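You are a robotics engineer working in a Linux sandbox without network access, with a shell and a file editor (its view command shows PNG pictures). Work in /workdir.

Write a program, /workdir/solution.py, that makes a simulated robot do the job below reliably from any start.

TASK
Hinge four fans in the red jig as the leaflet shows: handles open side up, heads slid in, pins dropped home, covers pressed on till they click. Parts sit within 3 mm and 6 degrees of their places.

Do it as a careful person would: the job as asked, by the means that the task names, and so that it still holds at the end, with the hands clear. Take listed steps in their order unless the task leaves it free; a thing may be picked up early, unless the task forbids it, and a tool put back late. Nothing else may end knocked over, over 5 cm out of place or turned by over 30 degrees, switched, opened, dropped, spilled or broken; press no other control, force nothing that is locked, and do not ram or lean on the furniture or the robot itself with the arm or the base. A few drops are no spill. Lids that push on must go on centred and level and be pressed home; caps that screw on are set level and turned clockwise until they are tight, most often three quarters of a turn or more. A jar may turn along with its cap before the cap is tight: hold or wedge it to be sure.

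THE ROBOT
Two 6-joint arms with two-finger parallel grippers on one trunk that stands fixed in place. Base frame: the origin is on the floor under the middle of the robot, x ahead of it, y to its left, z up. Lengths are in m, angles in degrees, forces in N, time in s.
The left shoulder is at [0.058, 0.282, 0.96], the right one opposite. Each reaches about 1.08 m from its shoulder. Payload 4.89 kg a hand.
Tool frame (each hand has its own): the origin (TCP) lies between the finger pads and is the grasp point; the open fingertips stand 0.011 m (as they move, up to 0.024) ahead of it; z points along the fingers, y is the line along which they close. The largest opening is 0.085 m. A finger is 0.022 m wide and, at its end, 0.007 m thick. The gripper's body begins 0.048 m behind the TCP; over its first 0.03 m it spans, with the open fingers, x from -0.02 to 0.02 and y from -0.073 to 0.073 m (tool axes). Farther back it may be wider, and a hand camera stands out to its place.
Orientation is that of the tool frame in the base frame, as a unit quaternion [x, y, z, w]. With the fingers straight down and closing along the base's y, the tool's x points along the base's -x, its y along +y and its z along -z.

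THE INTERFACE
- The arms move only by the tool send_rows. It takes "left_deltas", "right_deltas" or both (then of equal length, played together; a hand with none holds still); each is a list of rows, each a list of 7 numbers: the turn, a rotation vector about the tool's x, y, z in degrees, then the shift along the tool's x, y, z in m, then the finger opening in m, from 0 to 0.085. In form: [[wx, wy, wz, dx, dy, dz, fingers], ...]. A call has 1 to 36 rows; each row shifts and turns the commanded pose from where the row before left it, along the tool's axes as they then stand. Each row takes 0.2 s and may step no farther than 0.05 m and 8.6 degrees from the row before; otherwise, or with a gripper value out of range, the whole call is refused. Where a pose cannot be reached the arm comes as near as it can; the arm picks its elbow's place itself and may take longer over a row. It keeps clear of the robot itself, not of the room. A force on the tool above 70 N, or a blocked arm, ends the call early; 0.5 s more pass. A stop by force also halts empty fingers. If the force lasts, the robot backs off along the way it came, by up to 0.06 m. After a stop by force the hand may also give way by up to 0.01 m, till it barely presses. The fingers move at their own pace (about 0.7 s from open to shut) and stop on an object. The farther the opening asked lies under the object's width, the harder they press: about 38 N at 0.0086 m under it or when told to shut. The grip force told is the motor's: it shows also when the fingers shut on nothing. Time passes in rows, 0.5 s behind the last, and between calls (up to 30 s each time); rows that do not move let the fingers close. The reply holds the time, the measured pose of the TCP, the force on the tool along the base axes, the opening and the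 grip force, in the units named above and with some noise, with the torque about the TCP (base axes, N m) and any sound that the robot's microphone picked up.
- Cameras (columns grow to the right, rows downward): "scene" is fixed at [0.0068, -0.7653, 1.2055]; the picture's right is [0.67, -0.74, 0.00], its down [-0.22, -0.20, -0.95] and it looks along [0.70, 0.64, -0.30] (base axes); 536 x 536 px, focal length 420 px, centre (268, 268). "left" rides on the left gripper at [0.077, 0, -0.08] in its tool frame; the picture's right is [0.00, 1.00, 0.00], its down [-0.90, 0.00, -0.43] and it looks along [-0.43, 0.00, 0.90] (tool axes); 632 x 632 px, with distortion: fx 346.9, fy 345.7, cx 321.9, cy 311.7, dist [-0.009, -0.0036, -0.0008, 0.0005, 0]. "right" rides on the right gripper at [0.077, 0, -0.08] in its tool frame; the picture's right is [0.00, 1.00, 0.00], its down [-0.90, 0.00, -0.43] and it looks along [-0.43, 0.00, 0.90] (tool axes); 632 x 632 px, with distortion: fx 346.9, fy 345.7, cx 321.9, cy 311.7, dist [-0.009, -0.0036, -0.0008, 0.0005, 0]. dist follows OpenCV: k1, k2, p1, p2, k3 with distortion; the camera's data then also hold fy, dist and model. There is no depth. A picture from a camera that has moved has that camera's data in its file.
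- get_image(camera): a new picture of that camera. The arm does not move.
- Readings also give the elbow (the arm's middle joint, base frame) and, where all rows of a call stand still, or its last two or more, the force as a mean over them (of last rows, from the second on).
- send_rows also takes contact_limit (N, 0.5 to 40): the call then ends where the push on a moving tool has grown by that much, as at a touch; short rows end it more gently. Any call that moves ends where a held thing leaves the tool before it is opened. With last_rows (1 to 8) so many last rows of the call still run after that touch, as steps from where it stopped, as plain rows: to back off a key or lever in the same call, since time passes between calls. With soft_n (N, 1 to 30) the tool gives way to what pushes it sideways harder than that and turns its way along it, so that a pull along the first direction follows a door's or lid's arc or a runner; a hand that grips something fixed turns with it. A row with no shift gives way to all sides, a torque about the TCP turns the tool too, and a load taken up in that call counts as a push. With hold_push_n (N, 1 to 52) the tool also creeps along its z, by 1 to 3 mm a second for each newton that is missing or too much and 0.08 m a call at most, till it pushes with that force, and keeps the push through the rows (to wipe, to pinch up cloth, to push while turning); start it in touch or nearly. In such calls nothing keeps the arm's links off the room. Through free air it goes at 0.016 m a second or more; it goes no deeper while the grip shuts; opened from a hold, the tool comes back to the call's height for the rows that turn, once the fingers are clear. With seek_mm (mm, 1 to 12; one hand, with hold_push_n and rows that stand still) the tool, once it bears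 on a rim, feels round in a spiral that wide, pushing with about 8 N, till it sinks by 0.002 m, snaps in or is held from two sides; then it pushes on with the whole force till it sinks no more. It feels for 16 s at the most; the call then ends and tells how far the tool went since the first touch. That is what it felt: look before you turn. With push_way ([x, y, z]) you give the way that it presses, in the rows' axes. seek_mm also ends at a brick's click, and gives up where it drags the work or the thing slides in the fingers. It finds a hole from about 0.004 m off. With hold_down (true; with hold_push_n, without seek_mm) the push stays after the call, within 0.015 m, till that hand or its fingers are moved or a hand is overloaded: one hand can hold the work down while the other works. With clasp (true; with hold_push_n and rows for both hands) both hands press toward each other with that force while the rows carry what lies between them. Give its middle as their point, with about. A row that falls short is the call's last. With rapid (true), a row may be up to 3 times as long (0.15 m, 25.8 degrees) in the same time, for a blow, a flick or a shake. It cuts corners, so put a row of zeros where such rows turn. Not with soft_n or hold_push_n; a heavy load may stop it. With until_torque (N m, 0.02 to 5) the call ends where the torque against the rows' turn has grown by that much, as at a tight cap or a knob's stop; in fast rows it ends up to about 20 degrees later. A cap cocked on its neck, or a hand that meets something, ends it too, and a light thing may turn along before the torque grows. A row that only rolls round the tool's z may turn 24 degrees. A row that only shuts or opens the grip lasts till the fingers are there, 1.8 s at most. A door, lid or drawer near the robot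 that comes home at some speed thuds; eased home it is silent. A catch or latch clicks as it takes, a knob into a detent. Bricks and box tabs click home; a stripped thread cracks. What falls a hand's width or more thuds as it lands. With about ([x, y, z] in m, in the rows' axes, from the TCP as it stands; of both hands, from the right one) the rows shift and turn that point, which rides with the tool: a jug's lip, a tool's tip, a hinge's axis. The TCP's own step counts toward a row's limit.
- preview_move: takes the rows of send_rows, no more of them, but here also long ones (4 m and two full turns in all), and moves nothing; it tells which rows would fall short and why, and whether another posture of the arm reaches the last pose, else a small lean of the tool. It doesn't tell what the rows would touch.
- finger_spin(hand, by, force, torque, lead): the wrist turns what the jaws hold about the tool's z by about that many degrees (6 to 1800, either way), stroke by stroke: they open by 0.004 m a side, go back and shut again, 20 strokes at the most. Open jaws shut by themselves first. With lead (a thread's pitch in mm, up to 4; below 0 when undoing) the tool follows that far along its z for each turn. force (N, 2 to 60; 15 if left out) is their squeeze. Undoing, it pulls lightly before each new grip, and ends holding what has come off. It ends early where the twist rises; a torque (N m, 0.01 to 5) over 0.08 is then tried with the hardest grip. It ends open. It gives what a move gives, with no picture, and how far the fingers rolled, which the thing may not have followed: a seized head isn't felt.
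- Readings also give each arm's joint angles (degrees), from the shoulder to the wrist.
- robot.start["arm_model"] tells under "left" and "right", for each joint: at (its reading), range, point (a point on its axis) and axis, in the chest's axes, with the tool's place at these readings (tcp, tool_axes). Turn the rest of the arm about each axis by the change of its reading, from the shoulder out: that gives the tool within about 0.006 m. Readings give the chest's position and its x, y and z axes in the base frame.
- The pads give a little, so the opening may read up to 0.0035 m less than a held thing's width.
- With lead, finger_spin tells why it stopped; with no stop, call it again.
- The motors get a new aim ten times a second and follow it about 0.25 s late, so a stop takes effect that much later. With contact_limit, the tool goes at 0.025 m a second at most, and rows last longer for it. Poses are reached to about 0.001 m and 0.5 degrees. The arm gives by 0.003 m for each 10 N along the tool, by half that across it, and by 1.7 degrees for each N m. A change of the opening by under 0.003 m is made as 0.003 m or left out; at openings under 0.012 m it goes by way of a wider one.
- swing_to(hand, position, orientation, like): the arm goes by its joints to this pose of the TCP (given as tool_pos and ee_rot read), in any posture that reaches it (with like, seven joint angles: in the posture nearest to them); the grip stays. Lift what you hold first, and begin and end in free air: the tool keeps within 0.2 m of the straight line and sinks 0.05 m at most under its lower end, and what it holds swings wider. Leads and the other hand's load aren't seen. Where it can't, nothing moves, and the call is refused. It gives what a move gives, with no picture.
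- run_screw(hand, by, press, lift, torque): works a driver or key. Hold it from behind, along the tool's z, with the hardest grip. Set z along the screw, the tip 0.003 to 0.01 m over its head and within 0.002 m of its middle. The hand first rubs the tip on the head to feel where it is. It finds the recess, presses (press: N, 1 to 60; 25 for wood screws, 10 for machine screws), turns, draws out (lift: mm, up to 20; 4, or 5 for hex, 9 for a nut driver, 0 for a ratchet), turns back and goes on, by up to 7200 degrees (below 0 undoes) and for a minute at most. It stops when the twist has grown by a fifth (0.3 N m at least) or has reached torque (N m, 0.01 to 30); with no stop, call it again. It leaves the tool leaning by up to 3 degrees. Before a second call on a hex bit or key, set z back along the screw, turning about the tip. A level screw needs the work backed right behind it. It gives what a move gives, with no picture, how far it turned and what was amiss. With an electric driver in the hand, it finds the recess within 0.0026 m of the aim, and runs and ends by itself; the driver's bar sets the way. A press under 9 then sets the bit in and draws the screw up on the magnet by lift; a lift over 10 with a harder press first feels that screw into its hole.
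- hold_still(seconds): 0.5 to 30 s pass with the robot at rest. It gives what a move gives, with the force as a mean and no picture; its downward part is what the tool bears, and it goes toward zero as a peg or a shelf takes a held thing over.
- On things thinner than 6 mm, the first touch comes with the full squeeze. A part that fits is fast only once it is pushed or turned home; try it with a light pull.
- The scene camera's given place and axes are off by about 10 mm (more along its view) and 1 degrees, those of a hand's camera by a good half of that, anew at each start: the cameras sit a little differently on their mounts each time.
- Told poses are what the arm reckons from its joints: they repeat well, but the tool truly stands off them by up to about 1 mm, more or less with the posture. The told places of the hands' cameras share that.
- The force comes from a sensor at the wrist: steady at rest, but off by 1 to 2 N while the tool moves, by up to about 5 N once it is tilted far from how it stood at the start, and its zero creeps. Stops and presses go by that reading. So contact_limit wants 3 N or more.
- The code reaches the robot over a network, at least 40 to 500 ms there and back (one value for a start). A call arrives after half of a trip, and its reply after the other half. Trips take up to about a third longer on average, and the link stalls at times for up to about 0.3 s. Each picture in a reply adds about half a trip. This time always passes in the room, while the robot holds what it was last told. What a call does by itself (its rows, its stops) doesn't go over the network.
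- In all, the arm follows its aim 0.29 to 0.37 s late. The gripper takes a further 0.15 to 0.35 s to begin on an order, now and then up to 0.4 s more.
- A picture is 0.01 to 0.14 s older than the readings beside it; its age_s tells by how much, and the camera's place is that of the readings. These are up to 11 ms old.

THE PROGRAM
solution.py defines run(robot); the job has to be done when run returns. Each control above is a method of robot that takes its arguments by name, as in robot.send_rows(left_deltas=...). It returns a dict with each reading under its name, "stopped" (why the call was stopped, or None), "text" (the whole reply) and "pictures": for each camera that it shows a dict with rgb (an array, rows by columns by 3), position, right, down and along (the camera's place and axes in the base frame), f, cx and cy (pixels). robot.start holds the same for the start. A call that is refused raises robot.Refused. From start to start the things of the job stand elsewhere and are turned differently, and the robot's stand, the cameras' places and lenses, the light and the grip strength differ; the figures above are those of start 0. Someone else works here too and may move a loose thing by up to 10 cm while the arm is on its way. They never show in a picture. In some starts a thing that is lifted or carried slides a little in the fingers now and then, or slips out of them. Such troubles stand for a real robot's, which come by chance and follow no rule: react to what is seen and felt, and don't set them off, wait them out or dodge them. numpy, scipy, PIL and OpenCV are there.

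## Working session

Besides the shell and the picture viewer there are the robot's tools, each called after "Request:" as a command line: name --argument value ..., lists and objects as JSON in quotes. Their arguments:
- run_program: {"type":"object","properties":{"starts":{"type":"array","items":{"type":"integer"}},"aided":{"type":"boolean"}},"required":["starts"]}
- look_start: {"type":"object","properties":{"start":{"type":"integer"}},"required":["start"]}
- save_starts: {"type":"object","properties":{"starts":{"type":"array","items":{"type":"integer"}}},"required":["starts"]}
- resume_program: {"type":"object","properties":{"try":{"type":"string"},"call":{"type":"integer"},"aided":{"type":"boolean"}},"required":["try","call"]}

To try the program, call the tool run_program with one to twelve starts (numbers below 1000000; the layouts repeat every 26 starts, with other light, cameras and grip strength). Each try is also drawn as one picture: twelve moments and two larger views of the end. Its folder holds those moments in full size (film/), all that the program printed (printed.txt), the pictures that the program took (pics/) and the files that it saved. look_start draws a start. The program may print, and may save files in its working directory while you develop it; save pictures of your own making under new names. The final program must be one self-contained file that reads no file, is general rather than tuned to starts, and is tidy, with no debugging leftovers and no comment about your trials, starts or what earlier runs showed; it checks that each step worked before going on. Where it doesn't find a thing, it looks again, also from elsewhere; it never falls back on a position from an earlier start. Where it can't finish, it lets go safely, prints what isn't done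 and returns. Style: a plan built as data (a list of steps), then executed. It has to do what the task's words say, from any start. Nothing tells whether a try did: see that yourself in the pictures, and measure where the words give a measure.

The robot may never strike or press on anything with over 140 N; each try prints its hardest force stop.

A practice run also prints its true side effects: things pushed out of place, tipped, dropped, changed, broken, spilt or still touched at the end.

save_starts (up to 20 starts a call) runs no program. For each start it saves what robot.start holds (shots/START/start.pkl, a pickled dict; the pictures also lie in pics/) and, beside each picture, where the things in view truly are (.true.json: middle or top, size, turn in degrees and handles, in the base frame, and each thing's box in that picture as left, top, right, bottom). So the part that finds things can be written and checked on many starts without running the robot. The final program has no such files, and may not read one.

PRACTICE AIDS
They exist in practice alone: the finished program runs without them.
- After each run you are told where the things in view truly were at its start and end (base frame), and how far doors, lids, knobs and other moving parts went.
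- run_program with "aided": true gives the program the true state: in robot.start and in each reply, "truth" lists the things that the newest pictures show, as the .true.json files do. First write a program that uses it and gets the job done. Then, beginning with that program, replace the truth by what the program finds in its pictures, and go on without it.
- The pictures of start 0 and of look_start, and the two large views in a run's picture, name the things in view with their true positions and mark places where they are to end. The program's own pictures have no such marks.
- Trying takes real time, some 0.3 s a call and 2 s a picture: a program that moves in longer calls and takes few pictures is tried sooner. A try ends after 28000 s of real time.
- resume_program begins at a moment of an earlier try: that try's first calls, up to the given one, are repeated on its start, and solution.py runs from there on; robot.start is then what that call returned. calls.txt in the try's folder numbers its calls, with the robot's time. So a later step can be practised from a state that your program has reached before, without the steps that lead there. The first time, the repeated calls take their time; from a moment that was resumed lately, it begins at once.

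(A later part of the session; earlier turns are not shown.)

```bash
cd /workdir; ls; ls runs | tail -20; wc -l src/*.py; cat build.sh; cat src/a_geometry.py src/b_shapes.py
```

```text
__pycache__
build.sh
dev
pics
runs
shots
solution.py
src
start0
009_start5
010_start1
010_start10
010_start11
010_start12
010_start13
010_start2
010_start3
010_start4
010_start6
010_start7
010_start8
010_start9
011_start0
012_start0
013_start0
014_start0
015_start2
016_start1
016_start2
  121 src/a_geometry.py
  160 src/b_shapes.py
  193 src/c_vision.py
  177 src/d_arm.py
   67 src/dev_common.py
  111 src/e_parts.py
   82 src/f_find.py
  106 src/g_moves.py
  301 src/h_job.py
   27 src/i_run.py
 1345 total
#!/bin/bash
# build.sh [dev files...]: the program's parts, then any development hooks
cd /workdir; cat src/[a-z]_*.py > solution.py; cp solution.py dev/lib.py
for f in "$@"; do cat src/dev_$f.py >> solution.py; done
python3 -m py_compile solution.py && wc -l solution.py
"""Hinge four fans in the red jig: handles in, heads slid on, pins dropped, covers pressed on.

Lengths are in millimetres and angles in degrees; a pose is a 4 x 4 matrix. Once the jig is
found, everything is reckoned in its frame: z up from the bench, x away from the robot.
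"""
from collections import namedtuple
from functools import cached_property
from itertools import product

import cv2
import numpy as np
from scipy.optimize import least_squares
from scipy.spatial.transform import Rotation


class Trouble(Exception):
    """A step did not work."""


# ---------------------------------------------------------------------------- geometry

X, Y, Z = np.eye(3)
NONE, ORIGIN = np.zeros(3), np.eye(4)
DOWN = np.diag([-1.0, 1.0, -1.0, 1.0])


def frame(position=NONE, rotvec=NONE):
    """The pose with this position and rotation vector."""
    pose = np.eye(4)
    pose[:3, :3] = cv2.Rodrigues(np.radians(np.array(rotvec, float)))[0]
    pose[:3, 3] = position
    return pose


def shift(x=0.0, y=0.0, z=0.0):
    return frame((x, y, z))


def turn(axis, angle):
    return frame(NONE, axis * angle)


def inverse(pose):
    return np.linalg.inv(pose)


def apply(pose, points):
    """Points carried by a pose, or by each of a stack of poses."""
    moved = np.asarray(points, float) @ np.swapaxes(pose[..., :3, :3], -1, -2)
    return moved + (pose[:, None, :3, 3] if pose.ndim == 3 else pose[:3, 3])


def twist(pose):
    """Position and rotation vector of a pose, as six numbers."""
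    return np.r_[pose[:3, 3], Rotation.from_matrix(pose[:3, :3]).as_rotvec(degrees=True)]


def apart(a, b):
    """Distance and angle between two poses."""
    step = twist(inverse(a) @ b)
    return np.linalg.norm(step[:3]), np.linalg.norm(step[3:])


def unit(vectors):
    return vectors / np.maximum(np.linalg.norm(vectors, axis=-1, keepdims=True), 1e-9)


def wrap(angle):
    return (angle + 180.0) % 360.0 - 180.0


def heading(pose):
    return np.degrees(np.arctan2(pose[1, 0], pose[0, 0]))


def pointing(yaw=0.0, tilt=0.0):
    """Tool axes with the fingers down, turned by yaw and tilted to point away from the camera's side."""
    return turn(Z, yaw) @ turn(Y, -tilt) @ DOWN


class Box:
    """A box between two corners, given in the frame of a pose."""

    def __init__(self, low, high, pose=ORIGIN):
        self.low, self.high = np.minimum(low, high).astype(float), np.maximum(low, high).astype(float)
        self.pose, self.back = pose, inverse(pose)
        self.corners = apply(pose, list(product(*zip(self.low, self.high))))

    def moved(self, pose, margin=0.0):
        return Box(self.low - margin, self.high + margin, pose @ self.pose)

    def lattice(self, step=14.0):
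        counts = np.ceil((self.high - self.low) / step).astype(int) + 1
        return apply(self.pose, list(product(*map(np.linspace, self.low, self.high, counts))))

    def distance(self, points):
        """Distance of points from the box, below zero inside."""
        local = apply(self.back, points)
        out = np.maximum(self.low - local, local - self.high)
        return np.linalg.norm(np.maximum(out, 0), axis=-1) + np.minimum(out.max(-1), 0)

    def hides(self, eye, points):
        """Which of the points lie behind the box, seen from the eye."""
        local = apply(self.back, points)
        ray = apply(self.back, eye) - local + 1e-9
        a, b = (self.low - local) / ray, (self.high - local) / ray
        enter, leave = np.minimum(a, b).max(-1), np.maximum(a, b).min(-1)
        return (leave > np.maximum(enter, 0.005)) & (enter < 1)


def room_round(points, sizes, obstacles):
    """For each row of balls, the least distance of any of them from the obstacles, up to 30."""
    flat, sizes = points.reshape(-1, 3), np.broadcast_to(sizes, points.shape[:2]).ravel()
    room, bottoms = np.full(len(flat), 30.0), flat[:, 2] - sizes
    for box in obstacles:
        low, high = box.corners.min(0), box.corners.max(0)
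        near = np.flatnonzero((bottoms < high[2] + 30) & (flat[:, 1] > low[1] - 75) & (flat[:, 1] < high[1] + 75))
        room[near] = np.minimum(room[near], box.distance(flat[near]) - sizes[near])
    return room.reshape(points.shape[:2]).min(1)


# ---------------------------------------------------------------------------- the things' shapes

FRONT, BACK, GRAZING, ALWAYS = (0.18, 2), (-2, -0.03), (-0.05, 0.05), (-2, 2)


class Shape:
    """What a camera sees of a thing: points on its edges, in the thing's own frame.

    Each point has the edge's direction (none on a curved face, where the edge is the
    skyline) and the way to the brighter side (none if unknown). It shows while the cosine
    between its face's normal and the way to the camera lies within its limits.
    """

    def __init__(self, layer, solids, screens=()):
        self.layer, self.solids, self.screens = layer, list(solids), list(screens)
        self.table = np.zeros((0, 14))

    def add(self, points, along, bright, face=NONE, limits=ALWAYS):
        columns = [np.broadcast_to(c, (len(points), 3)) for c in (points, along, bright, face)]
        self.table = np.vstack([self.table, np.hstack(columns + [np.tile(limits, (len(points), 1))])])

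    def line(self, a, b, count, *looks):
        a, b = np.array(a, float), np.array(b, float)
        self.add(a + np.outer((np.arange(count) + 0.5) / count, b - a), unit(b - a), *looks)

    def seen_from(self, eye):
        """Points, their edges' directions and bright sides that show from the eye."""
        points, along, bright, face, limits = np.split(self.table, [3, 6, 9, 12], axis=1)
        ray = unit(eye - points)
        cosine = (ray * face).sum(1)
        shown = (cosine > limits[:, 0]) & (cosine < limits[:, 1])
        along = np.where(along.any(1, keepdims=True), along, np.cross(face, ray))
        points, along, bright = points[shown], along[shown], bright[shown]
        free = np.ones(len(points), bool)
        for box in self.screens:
            free &= ~box.hides(eye, points)
        return points[free], along[free], bright[free]


def arc(centre, radius, count, start=0.0, end=360.0, u=X, v=Y):
    """Points, directions and outward normals along an arc in the plane of u and v."""
    angle = np.radians(start + (end - start) * (np.arange(count) + 0.5) / count)[:, None]
    out = np.cos(angle) * u + np.sin(angle) * v
    return np.array(centre) + radius * out, np.cos(angle) * v - np.sin(angle) * u, out


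def stadium(half_length, radius, z, count=16):
    """The same round a bar with half-round ends."""
    straight = half_length - radius
    pieces = [arc((straight, 0, z), radius, 10, -90, 90), arc((-straight, 0, z), radius, 10, 90, 270)]
    for side in (1, -1):
        points = np.outer(np.linspace(-straight, straight, count), X) + (0, side * radius, z)
        pieces.append((points, np.tile(X, (count, 1)), np.tile(side * Y, (count, 1))))
    return [np.vstack(piece) for piece in zip(*pieces)]


LANES = (135.0, 45.0, -45.0, -135.0)     # pocket centres along the jig's y
PLATE = Box((-65.6, -184.5, 0), (143.4, 184.5, 6))
POCKET_FLOOR, WALL_TOP = 15.0, 28.0
HANDLE_TOP, HINGE_X = 39.3, 46.0         # the handle's top face and its pin hole
LUG_HOLE = np.array([-42.5, 4.6, 8.0])   # from the middle of the head's drum
DRUM = 28.0
PIN_LENGTH = 32.0


def jig_shape():
    """Origin on the bench under the middle of the pockets, x towards the rails."""
    walls = []
    for y in LANES:
        walls += [Box((-64, y + s * 11, 0), (57, y + s * 20, WALL_TOP)) for s in (1, -1)]
        walls += [Box((-64, y - 20, 0), (-57, y + 20, WALL_TOP)), Box((57, y - 20, 0), (61, y + 20, 22)),
                  Box((63, y + 23.5, 0), (142, y + 29.5, 16)), Box((63, y - 32.5, 0), (142, y - 38.5, 16))]
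    jig = Shape('red', [PLATE] + walls, [wall.moved(ORIGIN, -0.6) for wall in walls])
    (near, right, _), (far, left, top) = PLATE.low, PLATE.high
    jig.line((near, right, top), (near, left, top), 30, X, -X, BACK)
    jig.line((far, right, top), (far, left, top), 30, -X, X, BACK)
    for s in (1, -1):
        jig.line((near, s * left, top), (far, s * left, top), 20, -s * Y, s * Y, BACK)
    for y in LANES:
        for s in (1, -1):
            for offset, z, *looks in ((20, WALL_TOP, Z, s * Y, FRONT), (20, WALL_TOP, -s * Y, s * Y, BACK),
                                      (20, top, s * Y, s * Y, FRONT), (11, 26.5, Z, -s * Y, FRONT)):
                jig.line((-57, y + s * offset, z), (57, y + s * offset, z), 10, *looks)
            jig.line((57, y + s * 13, WALL_TOP), (57, y + s * 20, WALL_TOP), 2, -X)
            inner, outer = y - 4.5 + s * 28, y - 4.5 + s * 34
            for offset, z, *looks in ((outer, 16, Z, s * Y, FRONT), (outer, top, s * Y, s * Y, FRONT),
                                      (inner, 14.5, Z, -s * Y, FRONT), (inner, top, -s * Y, -s * Y, FRONT)):
                jig.line((63, offset, z), (142, offset, z), 6, *looks)
        for x, half, z, *looks in ((-64.1, 20, WALL_TOP, X), (-64.1, 20, top, -X, -X, FRONT),
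                                   (-57, 10, 26.5, Z, X, FRONT), (61, 20, 22, -X), (61, 20, top, X, X, FRONT)):
            jig.line((x, y - half, z), (x, y + half, z), 6, *looks)
    return jig


def handle_shape():
    """Origin under its middle, x towards the fork, z to the open side."""
    handle = Shape('grey', [Box((-56.5, -10.5, 0), (56.5, 10.5, HANDLE_TOP))])
    points, along, out = stadium(56.4, 10.5, HANDLE_TOP)
    handle.add(points, along, -out, out, BACK)
    handle.add(points, along, Z, out, FRONT)
    points, along, out = stadium(56.4, 10.5, 0.5, 10)
    handle.add(points, along, Z, out, FRONT)
    handle.add(*arc((HINGE_X, 0, HANDLE_TOP), 3.9, 16), Z, FRONT)
    for s in (1, -1):
        handle.line((-50.9, s * 4.3, HANDLE_TOP), (15, s * 4.3, HANDLE_TOP), 12, s * Y, Z, FRONT)
    handle.line((-50.9, -3, HANDLE_TOP), (-50.9, 3, HANDLE_TOP), 4, -X, Z, FRONT)
    handle.line((15, -3, HANDLE_TOP), (15, 3, HANDLE_TOP), 4, X, Z, FRONT)
    return handle


def head_shape():
    """Origin in the middle of the drum, which lies along y; the lug points along -x."""
    x, y, z = LUG_HOLE
    head = Shape('grey', [Box((-DRUM, -27.5, -DRUM), (DRUM, 27.5, DRUM)), Box((-50.2, y - 7.6, -z), (-20, y + 7.6, z))],
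                 [Box((-19, -27, -19), (19, 27, 19), turn(Y, angle)) for angle in (0, 30, 60)]
                 + [Box((-47, y - 8, -z), (-20, y + 8, z - 0.5))])
    for along_drum in np.linspace(-16, 16, 9):
        points, _, out = arc((0, along_drum, 0), DRUM + 0.2, 72, u=X, v=Z)
        head.add(points, NONE, -out, out, GRAZING)
    points, along, out = arc((0, 20.1, 0), DRUM + 0.2, 36, u=X, v=Z)
    head.add(points, along, -Y, out, (0.3, 2))
    for s, radius, end in ((1, 26.4, 27.6), (-1, 24.9, -26.9)):
        points, along, out = arc((0, end, 0), radius, 36, u=X, v=Z)
        head.add(points, along, -s * Y, s * Y, BACK)
    head.add(*arc(LUG_HOLE, 2.5, 14), Z, FRONT)
    sides = [(np.outer(np.linspace(x, -31, 5), X) + (0, y + s * 7.6, z), np.tile(X, (5, 1)), np.tile(s * Y, (5, 1)))
             for s in (1, -1)]
    for points, along, out in sides + [arc(LUG_HOLE, 7.6, 14, 90, 270)]:
        head.add(points, along, -out, out, BACK)
        head.add(points, along, Z, out, FRONT)
        head.add(points - 2 * z * Z, along, Z, out, FRONT)
    return head


def cover_shape():
    """Origin in the middle of its top face."""
    cover = Shape('grey', [Box((-56.5, -10.5, -3), (56.5, 10.5, 0))])
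    points, along, out = stadium(55.9, 10.2, 0.0)
    cover.add(points, along, -out, out, BACK)
    points, along, out = stadium(55.9, 10.2, -2.4)
    cover.add(points, along, Z, out, (0.05, 2))
    return cover


def pin_shape():
    """Origin in the middle of its head's top, the shank along -z."""
    pin = Shape('grey', [Box((-3.5, -3.5, -PIN_LENGTH), (3.5, 3.5, 0))], [Box((-2.6, -2.6, -2), (2.6, 2.6, -0.1))])
    points, along, out = arc((0, 0, -0.3), 3.3, 20)
    pin.add(points, along, -out, Z, FRONT)
    for z in np.linspace(-6, 1.5 - PIN_LENGTH, 16):
        points, _, out = arc((0, 0, z), 2.0, 63)
        pin.add(points, NONE, NONE, out, GRAZING)
    points, along, out = arc((0, 0, 0.3 - PIN_LENGTH), 1.8, 16)
    pin.add(points, along, NONE, out, (0.25, 2))
    return pin


JIG = jig_shape()
```

```bash
cd /workdir; cat src/c_vision.py src/d_arm.py
```

```text
# ---------------------------------------------------------------------------- pictures

def fingertip(gap):
    """How far the fingertips stand ahead of the TCP at this opening."""
    return np.sqrt(57.5 ** 2 - (gap / 2 - 5.5) ** 2) - 33.0


def finger_boxes(gap):
    """Boxes round the palm, the fingers and their links, in the tool frame."""
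    inner, tip = gap / 2, fingertip(gap)
    link = shift(0, 13, -77.5) @ turn(X, -np.degrees(np.arcsin((inner - 5.5) / 57.5)))
    finger = [Box((-12, inner, tip - 38), (12, inner + 13, tip + 0.5)),
              Box((-15, inner - 1, tip - 62), (15, inner + 33, tip - 33)),
              Box((-20, -7, 0), (20, 7, 64), link),
              Box((-13, inner + 19, -95), (13, max(inner + 33, 64), tip - 44))]
    return finger + [box.moved(turn(Z, 180)) for box in finger] + [Box((-38, -38, -130), (38, 38, -63))]


class View:
    """One picture of a hand's camera."""

    def __init__(self, picture, arm):
        axes = np.column_stack([picture['right'], picture['down'], picture['along']])
        self.told = arm.placed(picture['position'], Rotation.from_matrix(axes))
        if arm.mount is None:
            arm.mount = inverse(arm.pose) @ self.told
        self.arm, self.tool, self.rgb = arm, self.told @ inverse(arm.mount), np.asarray(picture['rgb'])
        self.fingers = [box.moved(self.tool, 0.5) for box in finger_boxes(arm.width)]
        self.focal = np.array([picture['f'], picture.get('fy', picture['f'])])
        self.centre = np.array([picture['cx'], picture['cy']])
        self.lens = np.array(picture.get('dist', np.zeros(5)), float)
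        self.layers = {}

    @property
    def pose(self):
        return self.told @ self.arm.mount_error

    def project(self, points):
        pose = self.pose
        local = (points - pose[:3, 3]) @ pose[:3, :3]
        depth = np.maximum(local[..., 2], 1e-3)
        x, y = np.clip(local[..., 0] / depth, -2, 2), np.clip(local[..., 1] / depth, -2, 2)
        k1, k2, p1, p2, k3 = self.lens
        r2 = x * x + y * y
        gain = 1 + r2 * (k1 + r2 * (k2 + r2 * k3))
        bent = np.stack([x * gain + 2 * p1 * x * y + p2 * (r2 + 2 * x * x),
                         y * gain + 2 * p2 * x * y + p1 * (r2 + 2 * y * y)], -1)
        return bent * self.focal + self.centre

    def shows(self, points, screens=()):
        """Which of the points lie in the picture, with neither the fingers nor a screen before them."""
        pixels, eye = self.project(points), self.pose[:3, 3]
        shown = ((pixels > 6) & (pixels < np.array(self.rgb.shape[1::-1]) - 7)).all(-1)
        for box in self.fingers + list(screens):
            shown &= ~box.hides(eye, points)
        return shown

    def layer(self, name):
        """One number for each pixel."""
        if name not in self.layers:
            red, green, blue = cv2.split(self.rgb.astype(np.float32))
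            if name == 'red':
                layer = red
            elif name == 'grey':
                layer = (red + green + blue) / 3
            elif name == 'redness':
                layer = np.clip((red - np.maximum(green, blue)) / (red + 25) * 5 - 0.6, 0, 1)
            else:
                layer = np.full_like(red, 1.0)
                for box in self.fingers:
                    outline = self.project(box.corners).astype(np.int32)
                    cv2.fillConvexPoly(layer, cv2.convexHull(outline), 0.0)
            self.layers[name] = layer
        return self.layers[name]

    def sample(self, name, pixels):
        pixels = pixels.astype(np.float32)
        return cv2.remap(self.layer(name), pixels[..., 0], pixels[..., 1], cv2.INTER_LINEAR)

    def edges(self, shape, pose, screens=()):
        """The shape's edge points that show, with their pixels, normals in the picture and bright sides."""
        points, along, bright = shape.seen_from(apply(inverse(pose), self.pose[:3, 3]))
        points, along, bright = apply(pose, points), along @ pose[:3, :3].T, bright @ pose[:3, :3].T
        shown = self.shows(points, screens)
        points, along, bright = points[shown], along[shown], bright[shown]
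        pixels = self.project(points)
        normals = unit(self.project(points + 0.1 * along) - pixels) @ np.array([[0.0, 1.0], [-1.0, 0.0]])
        sides = np.sign(((self.project(points + 0.1 * bright) - pixels) * normals).sum(1))
        return points, pixels, normals, sides

    def nearest_edges(self, name, pixels, normals, sides, reach):
        """Offset and contrast of the best brightness step along each normal."""
        steps = np.arange(-reach - 1, reach + 1.01, 0.5)
        line = pixels[:, None] + steps[:, None] * normals[:, None]
        across = (normals[:, ::-1] * (1, -1))[:, None]
        spots = [(line + k * across).astype(np.float32) for k in (-1, 0, 1)]
        profile = sum(cv2.remap(self.layer(name), s[..., 0], s[..., 1], cv2.INTER_CUBIC) for s in spots) / 3
        slope = profile[:, 2:] - profile[:, :-2]
        slope = np.where(sides[:, None] == 0, np.abs(slope), slope * sides[:, None])
        before, at, after = slope[:, :-2], slope[:, 1:-1], slope[:, 2:]
        worth = np.where((at >= before) & (at > after), np.sqrt(np.maximum(at, 0)), 0)
        worth = worth * np.exp(-0.5 * (steps[2:-2] / reach) ** 2)
        best = np.arange(len(pixels)), worth.argmax(1)
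        bend = np.minimum(before[best] - 2 * at[best] + after[best], -1e-6)
        offsets = steps[2:-2][best[1]] + np.clip(0.25 * (before[best] - after[best]) / bend, -0.5, 0.5)
        return offsets, np.where(worth[best] > 0, at[best], 0)


Fit = namedtuple('Fit', 'pose score count')
LEAST_CONTRAST = 4.0


def fit(shape, pose, views, slack, reaches=(4, 3, 2, 1.5, 1.5), screens=()):
    """Move the shape until its edges lie on those in the pictures.

    slack tells how far it may be off, along and about its own axes. The score is the share
    of its edge points that then have an edge under them.
    """
    start, stiffness = pose, 1 / np.maximum(slack, 1e-3) ** 2
    score = count = 0
    for reach in reaches:
        slopes, offsets, found = [np.zeros((0, 6))], [np.zeros(0)], [np.zeros(0, bool)]
        for view in views:
            points, pixels, normals, sides = view.edges(shape, pose, screens)
            if not len(points):
                continue
            offset, contrast = view.nearest_edges(shape.layer, pixels, normals, sides, reach)
            pull = np.stack([((view.project(points + 0.1 * axis) - pixels) * normals).sum(1) * 10
                             for axis in pose[:3, :3].T], 1)
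            slopes.append(np.hstack([pull, np.radians(np.cross(apply(inverse(pose), points), pull))]))
            offsets.append(offset)
            found.append(contrast > LEAST_CONTRAST)
        slopes, offsets, found = np.vstack(slopes), np.concatenate(offsets), np.concatenate(found)
        drift, step = twist(inverse(start) @ pose), np.zeros(6)
        for width in (1.0, 0.5, 0.25, 0.2, 0.2):
            weights = found / (1 + ((offsets - slopes @ step) / (width * reach)) ** 2)
            step = np.linalg.solve(slopes.T @ (slopes * weights[:, None]) + np.diag(stiffness),
                                   slopes.T @ (weights * offsets) - stiffness * drift)
        pose = pose @ frame(step[:3], step[3:])
        count = len(offsets)
        near = np.maximum(0.7, 0.3 * np.linalg.norm(slopes[:, :3], axis=1))
        score = (found & (np.abs(offsets - slopes @ step) < near)).sum() / max(count, 20)
    return Fit(pose, score, count)


def grid(*axes):
    """Small moves: all combinations of the given values along and about x, y and z."""
    values = np.array(list(product(*axes)), float)
    moves = np.tile(np.eye(4), (len(values), 1, 1))
    moves[:, :3, :3] = Rotation.from_rotvec(values[:, 3:], degrees=True).as_matrix()
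    moves[:, :3, 3] = values[:, :3]
    return moves


def span(reach, step):
    return np.arange(-reach, reach + 1e-6, step)


def hunt(shape, pose, views, moves, blur=2.0, screens=()):
    """The pose after that one of the moves which lays the shape best on the pictures' edges."""
    total = np.zeros(len(moves))
    for view in views:
        points, _, normals, sides = view.edges(shape, pose, screens)
        if not len(points):
            continue
        few = slice(None, None, 1 + len(points) // 250)
        soft = cv2.GaussianBlur(view.layer(shape.layer), (0, 0), blur)
        pixels = view.project(apply(pose @ moves, apply(inverse(pose), points[few]))).astype(np.float32)
        slope = sum(cv2.remap(cv2.Sobel(soft, -1, 1 - k, k, scale=blur / 8), pixels[..., 0], pixels[..., 1],
                              cv2.INTER_LINEAR) * normals[few, k] for k in (0, 1))
        total += np.tanh(np.where(sides[few] == 0, np.abs(slope), slope * sides[few]) / 12).sum(1)
    return pose @ moves[total.argmax()]


class Sheet:
    """A level sheet of square cells, onto which pictures are laid."""

    def __init__(self, middle, half_x, half_y, cell):
        self.cell = cell
        x, y = np.meshgrid(span(half_x, cell), span(half_y, cell))
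        self.points = np.stack([x, y, 0 * x], -1) + middle

    def laid(self, view, name):
        """The layer seen from straight above, and where the picture has it."""
        pixels = view.project(self.points)
        return view.sample(name, pixels), view.sample('free', pixels) > 0.99


def rotated(pattern, angle):
    middle = (np.array(pattern.shape[::-1]) - 1) / 2
    return cv2.warpAffine(pattern, cv2.getRotationMatrix2D(tuple(middle), -angle, 1), pattern.shape[::-1])


# ---------------------------------------------------------------------------- the arms

UPPER_ARM, FOREARM, SIDEWAYS, WRIST, HAND = 425.0, 392.0, 134.0, 100.0, 242.0
FULL_STRETCH = 809.0      # shoulder to wrist, short of a straight elbow
OPEN = 85.0
BENCH = 760.0             # about the height of the bench; the jig then tells it exactly
ROOM = 12.0               # kept free round the arm and its load on the way


def hand_balls(gap):
    """Balls (x, y, z, radius) that fill the gripper, its camera and its flange, in the tool frame."""
    inner, tip = gap / 2, fingertip(gap)
    finger = [(x, inner + 3.5, tip - 3.2, 3.6) for x in (-7.8, -2.6, 2.6, 7.8)]
    finger += [(x, inner + 6, tip - back, 6) for x in (-6, 0, 6) for back in (12, 19, 26, 33)]
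    finger += [(x, inner + out, tip - back, 9) for x in (-5, 5) for out, back in ((9, 42), (17, 46), (24, 51))]
    finger += [(x, inner + 7, tip - 45, 7) for x in (-13, 13)]
    finger += [(0, 0.5 * inner + 36, tip - 64, 14), (0, 55, -78, 17), (0, 20, -72, 22)]
    body = [(0, 0, z, 42) for z in range(-95, -245, -25)]
    body += [(x, y, z, 18) for x, z in ((81, -88), (86, -99), (65, -108), (48, -115)) for y in (-4, 4)]
    body += [(-42, y, z, 20) for y in (-6, 6) for z in (-92, -104)]
    return np.array(finger + [(x, -y, z, r) for x, y, z, r in finger] + body, float)


class Arm:
    """One arm: where it can go, how it gets there, what it holds and what it last felt."""

    def __init__(self, robot, name):
        self.robot, self.name, self.side = robot, name, 1 if name == 'left' else -1
        self.origin = ORIGIN
        self.base = 1000 * np.add(robot.start['chest position'], robot.start['arm_model'][name]['point'][0])
        self.home = shift(*self.base + (420, 0, 170)) @ pointing()
        self.heard = ''
        self.read(robot.start)
        self.aim, self.gap = self.pose, min(self.width, OPEN)
        self.mount, self.mount_error = None, ORIGIN
        self.load, self.grasp = None, None
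        self.reckon_from(shift(z=BENCH))

    def reckon_from(self, origin):
        """From now on give all poses in the frame of this one."""
        back = inverse(origin)
        self.origin, self.home, self.pose, self.aim = (back @ p for p in (self.origin, self.home, self.pose, self.aim))
        self.base = apply(back, self.base)

    def placed(self, position, rotation):
        return self.origin @ frame(1000 * np.array(position), rotation.as_rotvec(degrees=True))

    def read(self, reply):
        own = {key[len(self.name) + 1:]: value for key, value in reply.items() if key.startswith(self.name)}
        self.pose = self.placed(own['tool_pos'], Rotation.from_quat(own['ee_rot']))
        self.width, self.force, self.stopped = 1000 * own['grip_width'], np.array(own['ft_force']), reply['stopped']
        self.heard += ' '.join(line for line in reply['text'].splitlines() if line.startswith('heard'))

    def joints(self, poses):
        """For a stack of tool poses: the reach to spare (below zero: none), and points along the links."""
        z = poses[:, :3, 2]
        centre = poses[:, :3, 3] - HAND * z - self.base
        radius = np.sqrt(np.maximum(centre[:, 0] ** 2 + centre[:, 1] ** 2 - SIDEWAYS ** 2, 1.0))
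        azimuth = np.arctan2(centre[:, 1], centre[:, 0]) + self.side * np.arctan2(SIDEWAYS, radius)
        left = np.stack([-np.sin(azimuth), np.cos(azimuth), 0 * azimuth], 1)
        link = unit(np.cross(z, left))
        inner = centre - WRIST * link
        outer = inner + self.side * SIDEWAYS * left
        stretch = np.linalg.norm(outer, axis=1, keepdims=True)
        share = np.minimum((stretch ** 2 + UPPER_ARM ** 2 - FOREARM ** 2) / (2 * stretch), UPPER_ARM)
        elbow = unit(outer) * share + np.cross(unit(outer), left) * np.sqrt(UPPER_ARM ** 2 - share ** 2)
        roll = np.degrees(np.arccos(np.clip(-(poses[:, :3, 0] * link).sum(1), -1, 1)))
        spare = np.min([FULL_STRETCH - stretch[:, 0], stretch[:, 0] - 250, 5 * (171 - roll)], 0)
        links = ((elbow, outer, 12), (outer + self.side * 15 * left, inner, 5), (inner, centre, 4))
        return spare, self.base + np.stack([a + k * (b - a) for a, b, n in links for k in np.linspace(0, 1, n)], 1)

    def spare_reach(self, *poses):
        return self.joints(np.array(poses))[0].min()

    def clearance(self, poses, balls, obstacles):
        """For each pose, the least distance of the links and of the hand's balls from the obstacles."""
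        poses = np.array(poses)
        links = self.joints(poses)[1]
        sizes = np.r_[balls[:, 3], np.full(links.shape[1], 46.0)]
        return room_round(np.concatenate([apply(poses, balls[:, :3]), links], 1), sizes, obstacles)

    def bulk(self):
        """The hand's balls together with its load."""
        if self.load is None:
            return hand_balls(self.gap)
        points = apply(inverse(self.grasp), self.load.hull())
        return np.vstack([hand_balls(self.width), np.c_[points, np.zeros(len(points))]])

    def between(self, a, b, step=40.0):
        """Poses on the straight way from a to b, with the hand rolling the way round that its joint allows."""
        ends = []
        for pose in (a, b):
            lean = unit(np.cross(-Z, pose[:3, 2])) * np.degrees(np.arccos(np.clip(-pose[2, 2], -1, 1)))
            out = pose[:3, 3] - HAND * pose[:3, 2] - self.base
            ahead = np.degrees(np.arctan2(out[1], out[0]) + self.side * SIDEWAYS / np.hypot(*out[:2]))
            ends.append(np.r_[pose[:3, 3], lean, ahead + wrap(heading(frame(NONE, -lean) @ pose @ DOWN) - ahead)])
        change = ends[1] - ends[0]
        count = int(max(np.linalg.norm(change[:3]) / step, np.linalg.norm(change[3:]) / 7.5)) + 1
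        states = [ends[0] + change * (k + 1) / count for k in range(count)]
        return [frame(state[:3], state[3:6]) @ pointing(state[6]) for state in states]

    def drawn_in(self, pose, least=0.0):
        """The pose moved towards the arm's base: by least, and on until it is within reach."""
        inward = unit((self.base - pose[:3, 3]) * (1, 1, 0))
        poses = np.tile(pose, (80, 1, 1))
        poses[:, :3, 3] += np.outer(least + 4.0 * np.arange(80), inward)
        return poses[np.argmax(self.joints(poses)[0] > 0)]

    def route(self, goal, obstacles):
        """A way to the goal: straight up till all is clear, across, and straight down. None if there is none."""
        balls, shafts = self.bulk(), []
        for end in (self.aim, goal):
            shaft = [end] + [self.drawn_in(shift(z=rise) @ end) for rise in range(5, 125, 5)]
            shafts.append(shaft[:1 + np.argmax(self.clearance(shaft, balls, obstacles) > ROOM)])
        tops = [shaft[-1] for shaft in shafts]
        needed = min(ROOM, self.clearance(tops, balls, obstacles).min()) - 1
        low = min(top[2, 3] for top in tops)
        for rise, inward in [(rise, inward) for rise in (0, 15, 30, 50, 80, 120, 190, 280) for inward in (0, 90, 200)]:
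            lifted = [self.drawn_in(shift(z=max(low + rise - top[2, 3], 0)) @ top, inward) for top in tops]
            way = []
            for a, b in zip([tops[0]] + lifted, lifted + [tops[1]]):
                if max(apart(a, b)) > 0.01:
                    way += [self.drawn_in(pose) for pose in self.between(a, b, 25.0)] + [b]
            if self.spare_reach(goal, *way) > 0 and self.clearance(way + tops, balls, obstacles).min() > needed:
                return shafts[0][3::3] + tops[:1] * 2 * (len(shafts[0]) > 1) + way + shafts[1][::-3] + [goal]
        return None

    def play(self, poses, rest=0, **options):
        """Send the tool through the poses; False if the move was stopped on the way."""
        rows, aims = [], [self.aim]
        for pose in list(poses) + [poses[-1] if poses else self.aim] * rest:
            distance, angle = apart(aims[-1], pose)
            for part in [pose] if distance < 48 and angle < 8.4 else self.between(aims[-1], pose):
                step = twist(inverse(aims[-1]) @ part)
                rows.append([*map(float, step[3:]), *map(float, step[:3] / 1000), self.gap / 1000])
                aims.append(part)
        for first in range(0, len(rows), 36):
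            self.read(self.robot.send_rows(**{self.name + '_deltas': rows[first:first + 36]}, **options))
            if self.stopped:
                self.aim = self.pose
                return False
        # The rows are steps, so the aim kept here is drawn to where the tool has come to rest.
        lag = twist(inverse(aims[-1]) @ self.pose)
        share = 0.0 if not rest else 1.0 if np.linalg.norm(lag[:3]) > 1.5 else 0.4
        self.aim = aims[-1] @ frame(share * lag[:3], share * lag[3:])
        return True

    def slide(self, goal, step=20.0, rest=0, **options):
        return self.play(self.between(self.aim, goal, step), rest, **options)

    def set_fingers(self, gap):
        self.gap = float(np.clip(gap, 0, OPEN))
        return self.play([], rest=3)

    def travel(self, goal, obstacles):
        """Go to the goal through free air."""
        way = self.route(goal, obstacles)
        if way is None:
            raise Trouble(f'the {self.name} arm finds no free way')
        arrived = self.play(way, rest=2)
        if arrived and apart(self.pose, goal)[0] > 1.5:
            arrived = self.slide(goal, rest=2)
        if not arrived or apart(self.pose, goal)[0] > 4:
            raise Trouble(f'the {self.name} arm was held up: {self.stopped}')

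    def look(self):
        view = View(self.robot.get_image(camera=self.name)['pictures'][self.name], self)
        self.pose = view.tool
        return view

    def viewpoint(self, target, distance, yaw=0.0, tilt=0.0):
        """The tool pose within reach from which the camera best looks at the target."""
        turned = pointing(yaw, tilt)
        camera = turned @ self.mount
        return self.drawn_in(shift(*(target - distance * camera[:3, 2] - camera[:3, 3])) @ turned)
```

```bash
cd /workdir; cat src/e_parts.py src/f_find.py src/g_moves.py
```

```text
# ---------------------------------------------------------------------------- the parts

def bar(x, y, start, end, radius):
    """Distance from a round-ended bar along x, below zero inside."""
    return np.hypot(x - np.clip(x, start, end), y) - radius


class Part:
    """A part in the pose in which it was last seen. Each kind of part tells:

    marks, face, size, turns  light and dark marks on a level face, its middle and size, the turns to try
    supply, height, stand     where such parts are laid out (x, y, half sizes), how high, and on what
    distance, slack, good     from how far to look, how far a guess may be off, the score of a true fit
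    width, tips, tilts        its width in the jaws, where the fingertips may lie, how the hand may lean
    seat, entry, held_to      its place on the handle; from where it goes in, and where it is let go
    """
    stand, spins, held_to = (), (0,), ORIGIN

    def __init__(self, pose):
        self.pose, self.lane = pose, None

    def boxes(self, margin=0.0):
        return [box.moved(self.pose, margin) for box in self.shape.solids]

    @classmethod
    def hull(cls):
        return np.vstack([box.lattice() for box in cls.shape.solids])

    @classmethod
    def grasps(cls):
        """Tool poses in the part's frame, and how much each is disliked."""
        choices = list(product(cls.tips, (0, 180), cls.tilts))
        poses = [shift(*tip) @ pointing(yaw, tilt) @ shift(z=-fingertip(cls.width)) for tip, yaw, tilt in choices]
        return np.array(poses), np.array([(tip[0] / 25) ** 2 + yaw / 360 + (tilt / 25) ** 2 for tip, yaw, tilt in choices])

    @classmethod
    def fitted(cls, pose, views, screens=()):
        return fit(cls.shape, pose, views, np.array(cls.slack), (4, 3, 2, 1.5, 1.5), screens)


class Handle(Part):
    name, shape = 'handle', handle_shape()
    face, size, turns = (0, 0, HANDLE_TOP), 62, range(0, 360, 5)
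    supply, height = (80, 370, 230, 200), 0.0
    distance, slack, good = 320, (3, 3, 0.7, 0.3, 0.3, 4), 0.75
    width, opening = 21.0, 31.0
    tips, tilts = [(x, 0, HANDLE_TOP - 16) for x in (-20, 0, 18)], (-15, 0, 12, 24, 33, 41, 48)
    seat, entry = ORIGIN, shift(z=24)

    @staticmethod
    def marks(x, y):
        top, hole = bar(x, y, -46, 46, 10.5), bar(x, y, HINGE_X, HINGE_X, 3.9)
        return np.select([hole < 0, (np.abs(x + 18) < 33) & (np.abs(y) < 4.3), top < 0, top < 4], [-3, -1.2, 1, -0.4])


class Head(Part):
    name, shape = 'head', head_shape()
    face, size, turns = LUG_HOLE, 22, range(0, 360, 15)
    supply, height = (20, -320, 170, 150), 32.0
    stand = [Box((-68, -50, -32), (60, 50, -26)), Box((-50, -4, -32), (-34, 13, -8))]
    distance, slack, good = 280, (3, 3, 1, 0.5, 2, 8), 0.6
    width, opening = 55.0, 67.0
    tips, tilts = [(0, 0, -8)], (0, 8, 15, 21, 27)
    seat, entry = shift(HINGE_X - LUG_HOLE[0], -LUG_HOLE[1], 19.3), shift(24, 0, 20)

    @staticmethod
    def marks(x, y):
        lug, hole = bar(x, y, 0, 12, 7.0), np.hypot(x, y)
        return np.select([hole < 2.2, hole < 3.4, lug < 0, (lug < 7) & (x < 6)], [-14, 0, 1, -0.25])

    @classmethod
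    def fitted(cls, pose, views, screens=()):
        swings = shift(*LUG_HOLE) @ grid([0], [0], [0], [0], [0], span(30, 1.5)) @ shift(*-LUG_HOLE)
        fits = [super(Head, cls).fitted(guess, views, screens) for guess in (pose, hunt(cls.shape, pose, views, swings))]
        return max(fits, key=lambda found: found.score)


class Pin(Part):
    name, shape = 'pin', pin_shape()
    face, size, turns = NONE, 10, [0]
    supply, height = (-125, 0, 70, 200), 36.0
    stand = [Box((-24, -24, -36), (24, 24, -18))]
    distance, slack, good = 210, (2, 2, 0.7, 1, 1, 0.01), 0.45
    width, opening = 7.0, 17.0
    tips, tilts, spins = [(0, 0, -7)], (0, 8, 16), (0, -25, 25, -50, 50)
    seat, entry, held_to = shift(HINGE_X, 0, HANDLE_TOP), shift(z=PIN_LENGTH + 7), shift(z=12)

    @staticmethod
    def marks(x, y):
        return np.select([np.hypot(x, y) < 3.3, np.hypot(x, y) < 4.5, np.hypot(x, y) < 9], [1, 0, -0.2])


class Cover(Part):
    name, shape = 'cover', cover_shape()
    face, size, turns = NONE, 68, range(-90, 90, 5)
    supply, height = (-80, 330, 110, 180), 17.0
    stand = [Box((-48, -34, -17), (48, 34, -11)), Box((-48, -34, -17), (-28, 34, -3)), Box((28, -34, -17), (48, 34, -3))]
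    distance, slack, good = 300, (3, 3, 0.7, 0.3, 0.3, 4), 0.75
    width, opening = 20.4, 31.0
    tips, tilts = [(0, 0, -3.5)], (0, 5, 10)
    seat, entry = shift(z=HANDLE_TOP + 3), shift(0, -24, 16)

    @staticmethod
    def marks(x, y):
        top = bar(x, y, -46, 46, 10.3)
        return np.select([top < 0, top < 2, top < 10], [1, 0, -1])


KINDS = Handle, Head, Pin, Cover


# ---------------------------------------------------------------------------- finding things

def spot_jig(views):
    """Where the red plate roughly lies, or None."""
    sheet = Sheet((800, -100, 12), 500, 700, 5.0)
    votes = sum((2 * red - 1) * seen for red, seen in (sheet.laid(view, 'redness') for view in views))
    x, y = np.meshgrid(span(250, sheet.cell), span(250, sheet.cell))
    half = (PLATE.high - PLATE.low) / 2
    edge = np.maximum(np.abs(x) - half[0], np.abs(y) - half[1])
    pattern = np.select([edge < 0, edge < 25], [1, -1]).astype(np.float32)
    tries = [(cv2.minMaxLoc(cv2.filter2D(np.sign(votes), -1, rotated(pattern, yaw))), yaw) for yaw in span(40, 2)]
    (_, best, _, (column, row)), yaw = max(tries, key=lambda t: t[0][1])
    if best < 0.5 * np.abs(pattern).sum():
        return None
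    return shift(*sheet.points[row, column, :2]) @ turn(Z, yaw) @ shift(-PLATE.low[0] - half[0])


def fit_jig_roughly(view):
    """The jig in one picture, where it may be a finger's width off the origin."""
    pose = hunt(JIG, ORIGIN, [view], grid(span(18, 3), span(18, 3), span(16, 8), [0], [0], span(3, 1.5)), 3.0)
    pose = hunt(JIG, pose, [view], grid(span(4, 2), span(3, 1.5), span(6, 3), span(1, 1), span(1, 1), span(1, 0.5)))
    return fit(JIG, pose, [view], np.array([20, 20, 20, 2, 2, 4]), (5, 4, 3, 2, 1.5, 1.5))


def calibrate(arm, views):
    """Find how the camera truly sits on the hand, as that which makes the jig stand still in all pictures."""
    fits = [(view, fit_jig_roughly(view)) for view in views]
    fits = [(view, inverse(view.pose) @ found.pose) for view, found in fits if found.score > 0.8]
    if len(fits) < 4:
        return False

    def misfit(x):
        jig = apply(frame(x[:3], x[3:6]), PLATE.corners)
        gaps = [apply(view.told @ frame(x[6:9], x[9:]) @ seen, PLATE.corners) - jig for view, seen in fits]
        return np.r_[np.ravel(gaps), 0.05 * x[6:], jig[0, 2]]

    x = least_squares(misfit, np.zeros(12), loss='soft_l1', f_scale=0.5).x
    arm.mount_error = frame(x[6:9], x[9:])
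    jig = fit(JIG, frame(x[:3], x[3:6]), views, np.array([5, 5, 5, 1, 1, 1]), (2, 1.5, 1.5))
    if jig.score > 0.75:
        arm.reckon_from(jig.pose)
    return jig.score > 0.75


def likely_places(kind, views, area, count):
    """Poses, the best first, at which the pictures show something like the kind's marks."""
    x, y, half_x, half_y = area
    cell = 1.0 if kind.size < 30 else 1.5
    sheet = Sheet((x, y, kind.height + kind.face[2]), half_x + kind.size, half_y + kind.size, cell)
    layers = [sheet.laid(view, 'grey') for view in views]
    picture = sum(np.sqrt(grey) * seen for grey, seen in layers) / np.maximum(sum(seen for _, seen in layers), 1)
    picture = picture.astype(np.float32)
    axis = cell * span(round(kind.size / cell), 1)
    pattern = kind.marks(*np.meshgrid(axis, axis)).astype(np.float32)
    best, best_turn = np.zeros_like(picture), np.zeros_like(picture)
    for yaw in kind.turns:
        turned = rotated(pattern, yaw)
        weights = np.abs(turned) / np.abs(turned).sum()
        mean, square = cv2.filter2D(picture, -1, weights), cv2.filter2D(picture ** 2, -1, weights)
        signed = turned / np.abs(turned).sum() - weights * turned.sum() / np.abs(turned).sum()
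        likeness = cv2.filter2D(picture, -1, signed) / np.sqrt(np.maximum(square - mean ** 2, 0) + 1.0)
        best_turn[likeness > best] = yaw
        best = np.maximum(best, likeness)
    best[(np.abs(sheet.points[..., :2] - (x, y)) > (half_x, half_y)).any(-1)] = 0
    places = []
    while len(places) < count and best.max() > 0.3:
        row, column = np.unravel_index(best.argmax(), best.shape)
        places.append(shift(*sheet.points[row, column]) @ turn(Z, best_turn[row, column]) @ shift(*-np.array(kind.face)))
        cv2.circle(best, (int(column), int(row)), int(14 / cell), 0, -1)
    return places


def find_parts(kind, views, area, known):
    """The parts of a kind that the pictures show in the area, the surest first, apart from those known."""
    fits = [kind.fitted(pose, views) for pose in likely_places(kind, views, area, 12)]
    parts = list(known)
    for found in sorted(fits, key=lambda found: -found.score):
        if found.score > kind.good and all(apart(part.pose, found.pose)[0] > 0.9 * kind.width for part in parts):
            parts.append(kind(found.pose))
    return parts[len(known):]


# ---------------------------------------------------------------------------- choosing a carry

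BACK_OFF, LIFT = 45.0, 35.0     # the straight way onto a part, and up with it
STAGE_COST = 6.0                # of setting a part down on the way to take it anew
BENCH_EDGE = -175.0

Take = namedtuple('Take', 'cost arm part start opening grasp')


def strain(arm, tools, gap, obstacles):
    """For each tool pose a cost that grows as reach and room run short, endless where they run out."""
    backed = tools @ shift(z=-BACK_OFF)
    spare = np.min([arm.joints(poses)[0] for poses in (tools, backed, shift(z=LIFT) @ tools)], 0)
    room = np.zeros(len(tools))
    if (spare > 0).any():
        room[spare > 0] = np.minimum(*(arm.clearance(poses[spare > 0], hand_balls(gap), obstacles)
                                       for poses in (tools, backed)))
    spare, room = np.maximum(spare, 0), np.maximum(room, 0)
    cost = 1.5 * np.exp(-spare / 15) + 10 * np.exp(-spare / 2) + 3 * np.exp(-room / 2.5) + 10 * np.exp(-room / 0.6)
    return np.where(room > 0, cost, np.inf)


def strains(arms, grasps, poses, gap, obstacles):
    """A table of costs: a row for each pose of the part, a column for each arm and grasp."""
    tools = (np.array(poses)[:, None] @ grasps).reshape(-1, 4, 4)
    return np.hstack([strain(arm, tools, gap, obstacles).reshape(len(poses), -1) for arm in arms])


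def ways_to_take(arms, part, obstacles):
    """Poses in which the jaws can get the part, with their openings and a table of costs.

    A handle that lies beyond a square grasp is taken with the hand leaning sideways.
    """
    grasps, dislike = part.grasps()
    starts = [part.pose @ turn(Z, spin) for spin in part.spins]
    openings = [part.opening] * len(starts)
    table = strains(arms, grasps, starts, part.opening, obstacles)
    if isinstance(part, Handle) and table.min() > 3:
        middle = shift(z=part.tips[0][2])
        for lean in (-7, 7, -13, 13, -18, 18, -23, 23, -28, 28, -33, 33):
            starts.append(part.pose @ middle @ turn(X, lean) @ inverse(middle))
            openings.append(part.opening + 0.55 * abs(lean))
            table = np.vstack([table, strains(arms, grasps, starts[-1:], openings[-1], obstacles) + (lean / 10) ** 2])
    return starts, openings, table + np.tile(dislike, len(arms))


class Ways:
    """The ways of a kind of part to one seat: straight there, or by a free spot where it is taken anew."""

    def __init__(self, arms, kind, seat, obstacles):
        self.arms, self.kind, self.obstacles = arms, kind, obstacles
        self.seats = [seat @ turn(Z, spin) for spin in kind.spins]

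    def to_seats(self, arms, grasps):
        kind = self.kind
        offsets = kind.held_to, shift(kind.entry[0, 3]) @ kind.held_to
        tables = [strains(arms, grasps, np.array(self.seats) @ offset, kind.opening, self.obstacles) for offset in offsets]
        return np.max(tables, 0) + np.abs(kind.spins)[:, None] / 25

    @cached_property
    def spots(self):
        """Poses on the bench between the arms in which the part stands clear of everything."""
        if self.kind is not Handle:
            return []
        poses = shift(10, 260, 0) @ grid(span(135, 27), span(216, 27), [0], [0], [0], range(0, 360, 30))
        points = apply(poses, self.kind.hull())
        room = room_round(points, 0.0, [box for box in self.obstacles if box.corners[:, 2].max() > 1])
        return poses[(room > 14) & (points[..., 0].min(1) > BENCH_EDGE + 30)]

    @cached_property
    def onward(self):
        """The table of costs at the spots, and for each spot the cost of all that follows."""
        grasps, dislike = self.kind.grasps()
        table = strains(self.arms, grasps, self.spots, self.kind.opening, self.obstacles)
        anew = table + np.tile(dislike, len(self.arms)) + STAGE_COST
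        rest = (anew + self.to_seats(self.arms, grasps).min(0)).min(1, keepdims=True)
        return table, np.minimum(rest, (anew + (table + rest).min(0)).min(1, keepdims=True))

    def best_take(self, parts):
        """Which of the parts to take next, and how."""
        grasps = self.kind.grasps()[0]
        ways = [ways_to_take(self.arms, part, self.obstacles) for part in parts]
        after = self.to_seats(self.arms, grasps).min(0)
        if min((table + after).min() for _, _, table in ways) > STAGE_COST + 2 and len(self.spots):
            after = np.minimum(after, np.add(*self.onward).min(0))
        takes = []
        for part, (starts, openings, table) in zip(parts, ways):
            row, column = np.unravel_index((table + after).argmin(), table.shape)
            takes.append(Take(table[row, column] + after[column], self.arms[column // len(grasps)], part,
                              starts[row], openings[row], grasps[column % len(grasps)]))
        take = min(takes, key=lambda take: take.cost)
        if np.isinf(take.cost):
            raise Trouble(f'no {self.kind.name} can be brought to the lane')
        return take

    def best_end(self, arm):
        """Where to bring the part as the arm now holds it, and whether that is the seat."""
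        ends, costs = self.seats, self.to_seats([arm], [arm.grasp])[:, 0]
        if costs.min() > STAGE_COST and len(self.spots):
            there = strains([arm], [arm.grasp], self.spots, self.kind.opening, self.obstacles) + self.onward[1]
            ends, costs = ends + list(self.spots), np.r_[costs, there[:, 0]]
        if np.isinf(costs.min()):
            raise Trouble(f'the {self.kind.name} cannot be set down as it is held')
        return ends[costs.argmin()], costs.argmin() < len(self.seats)
```

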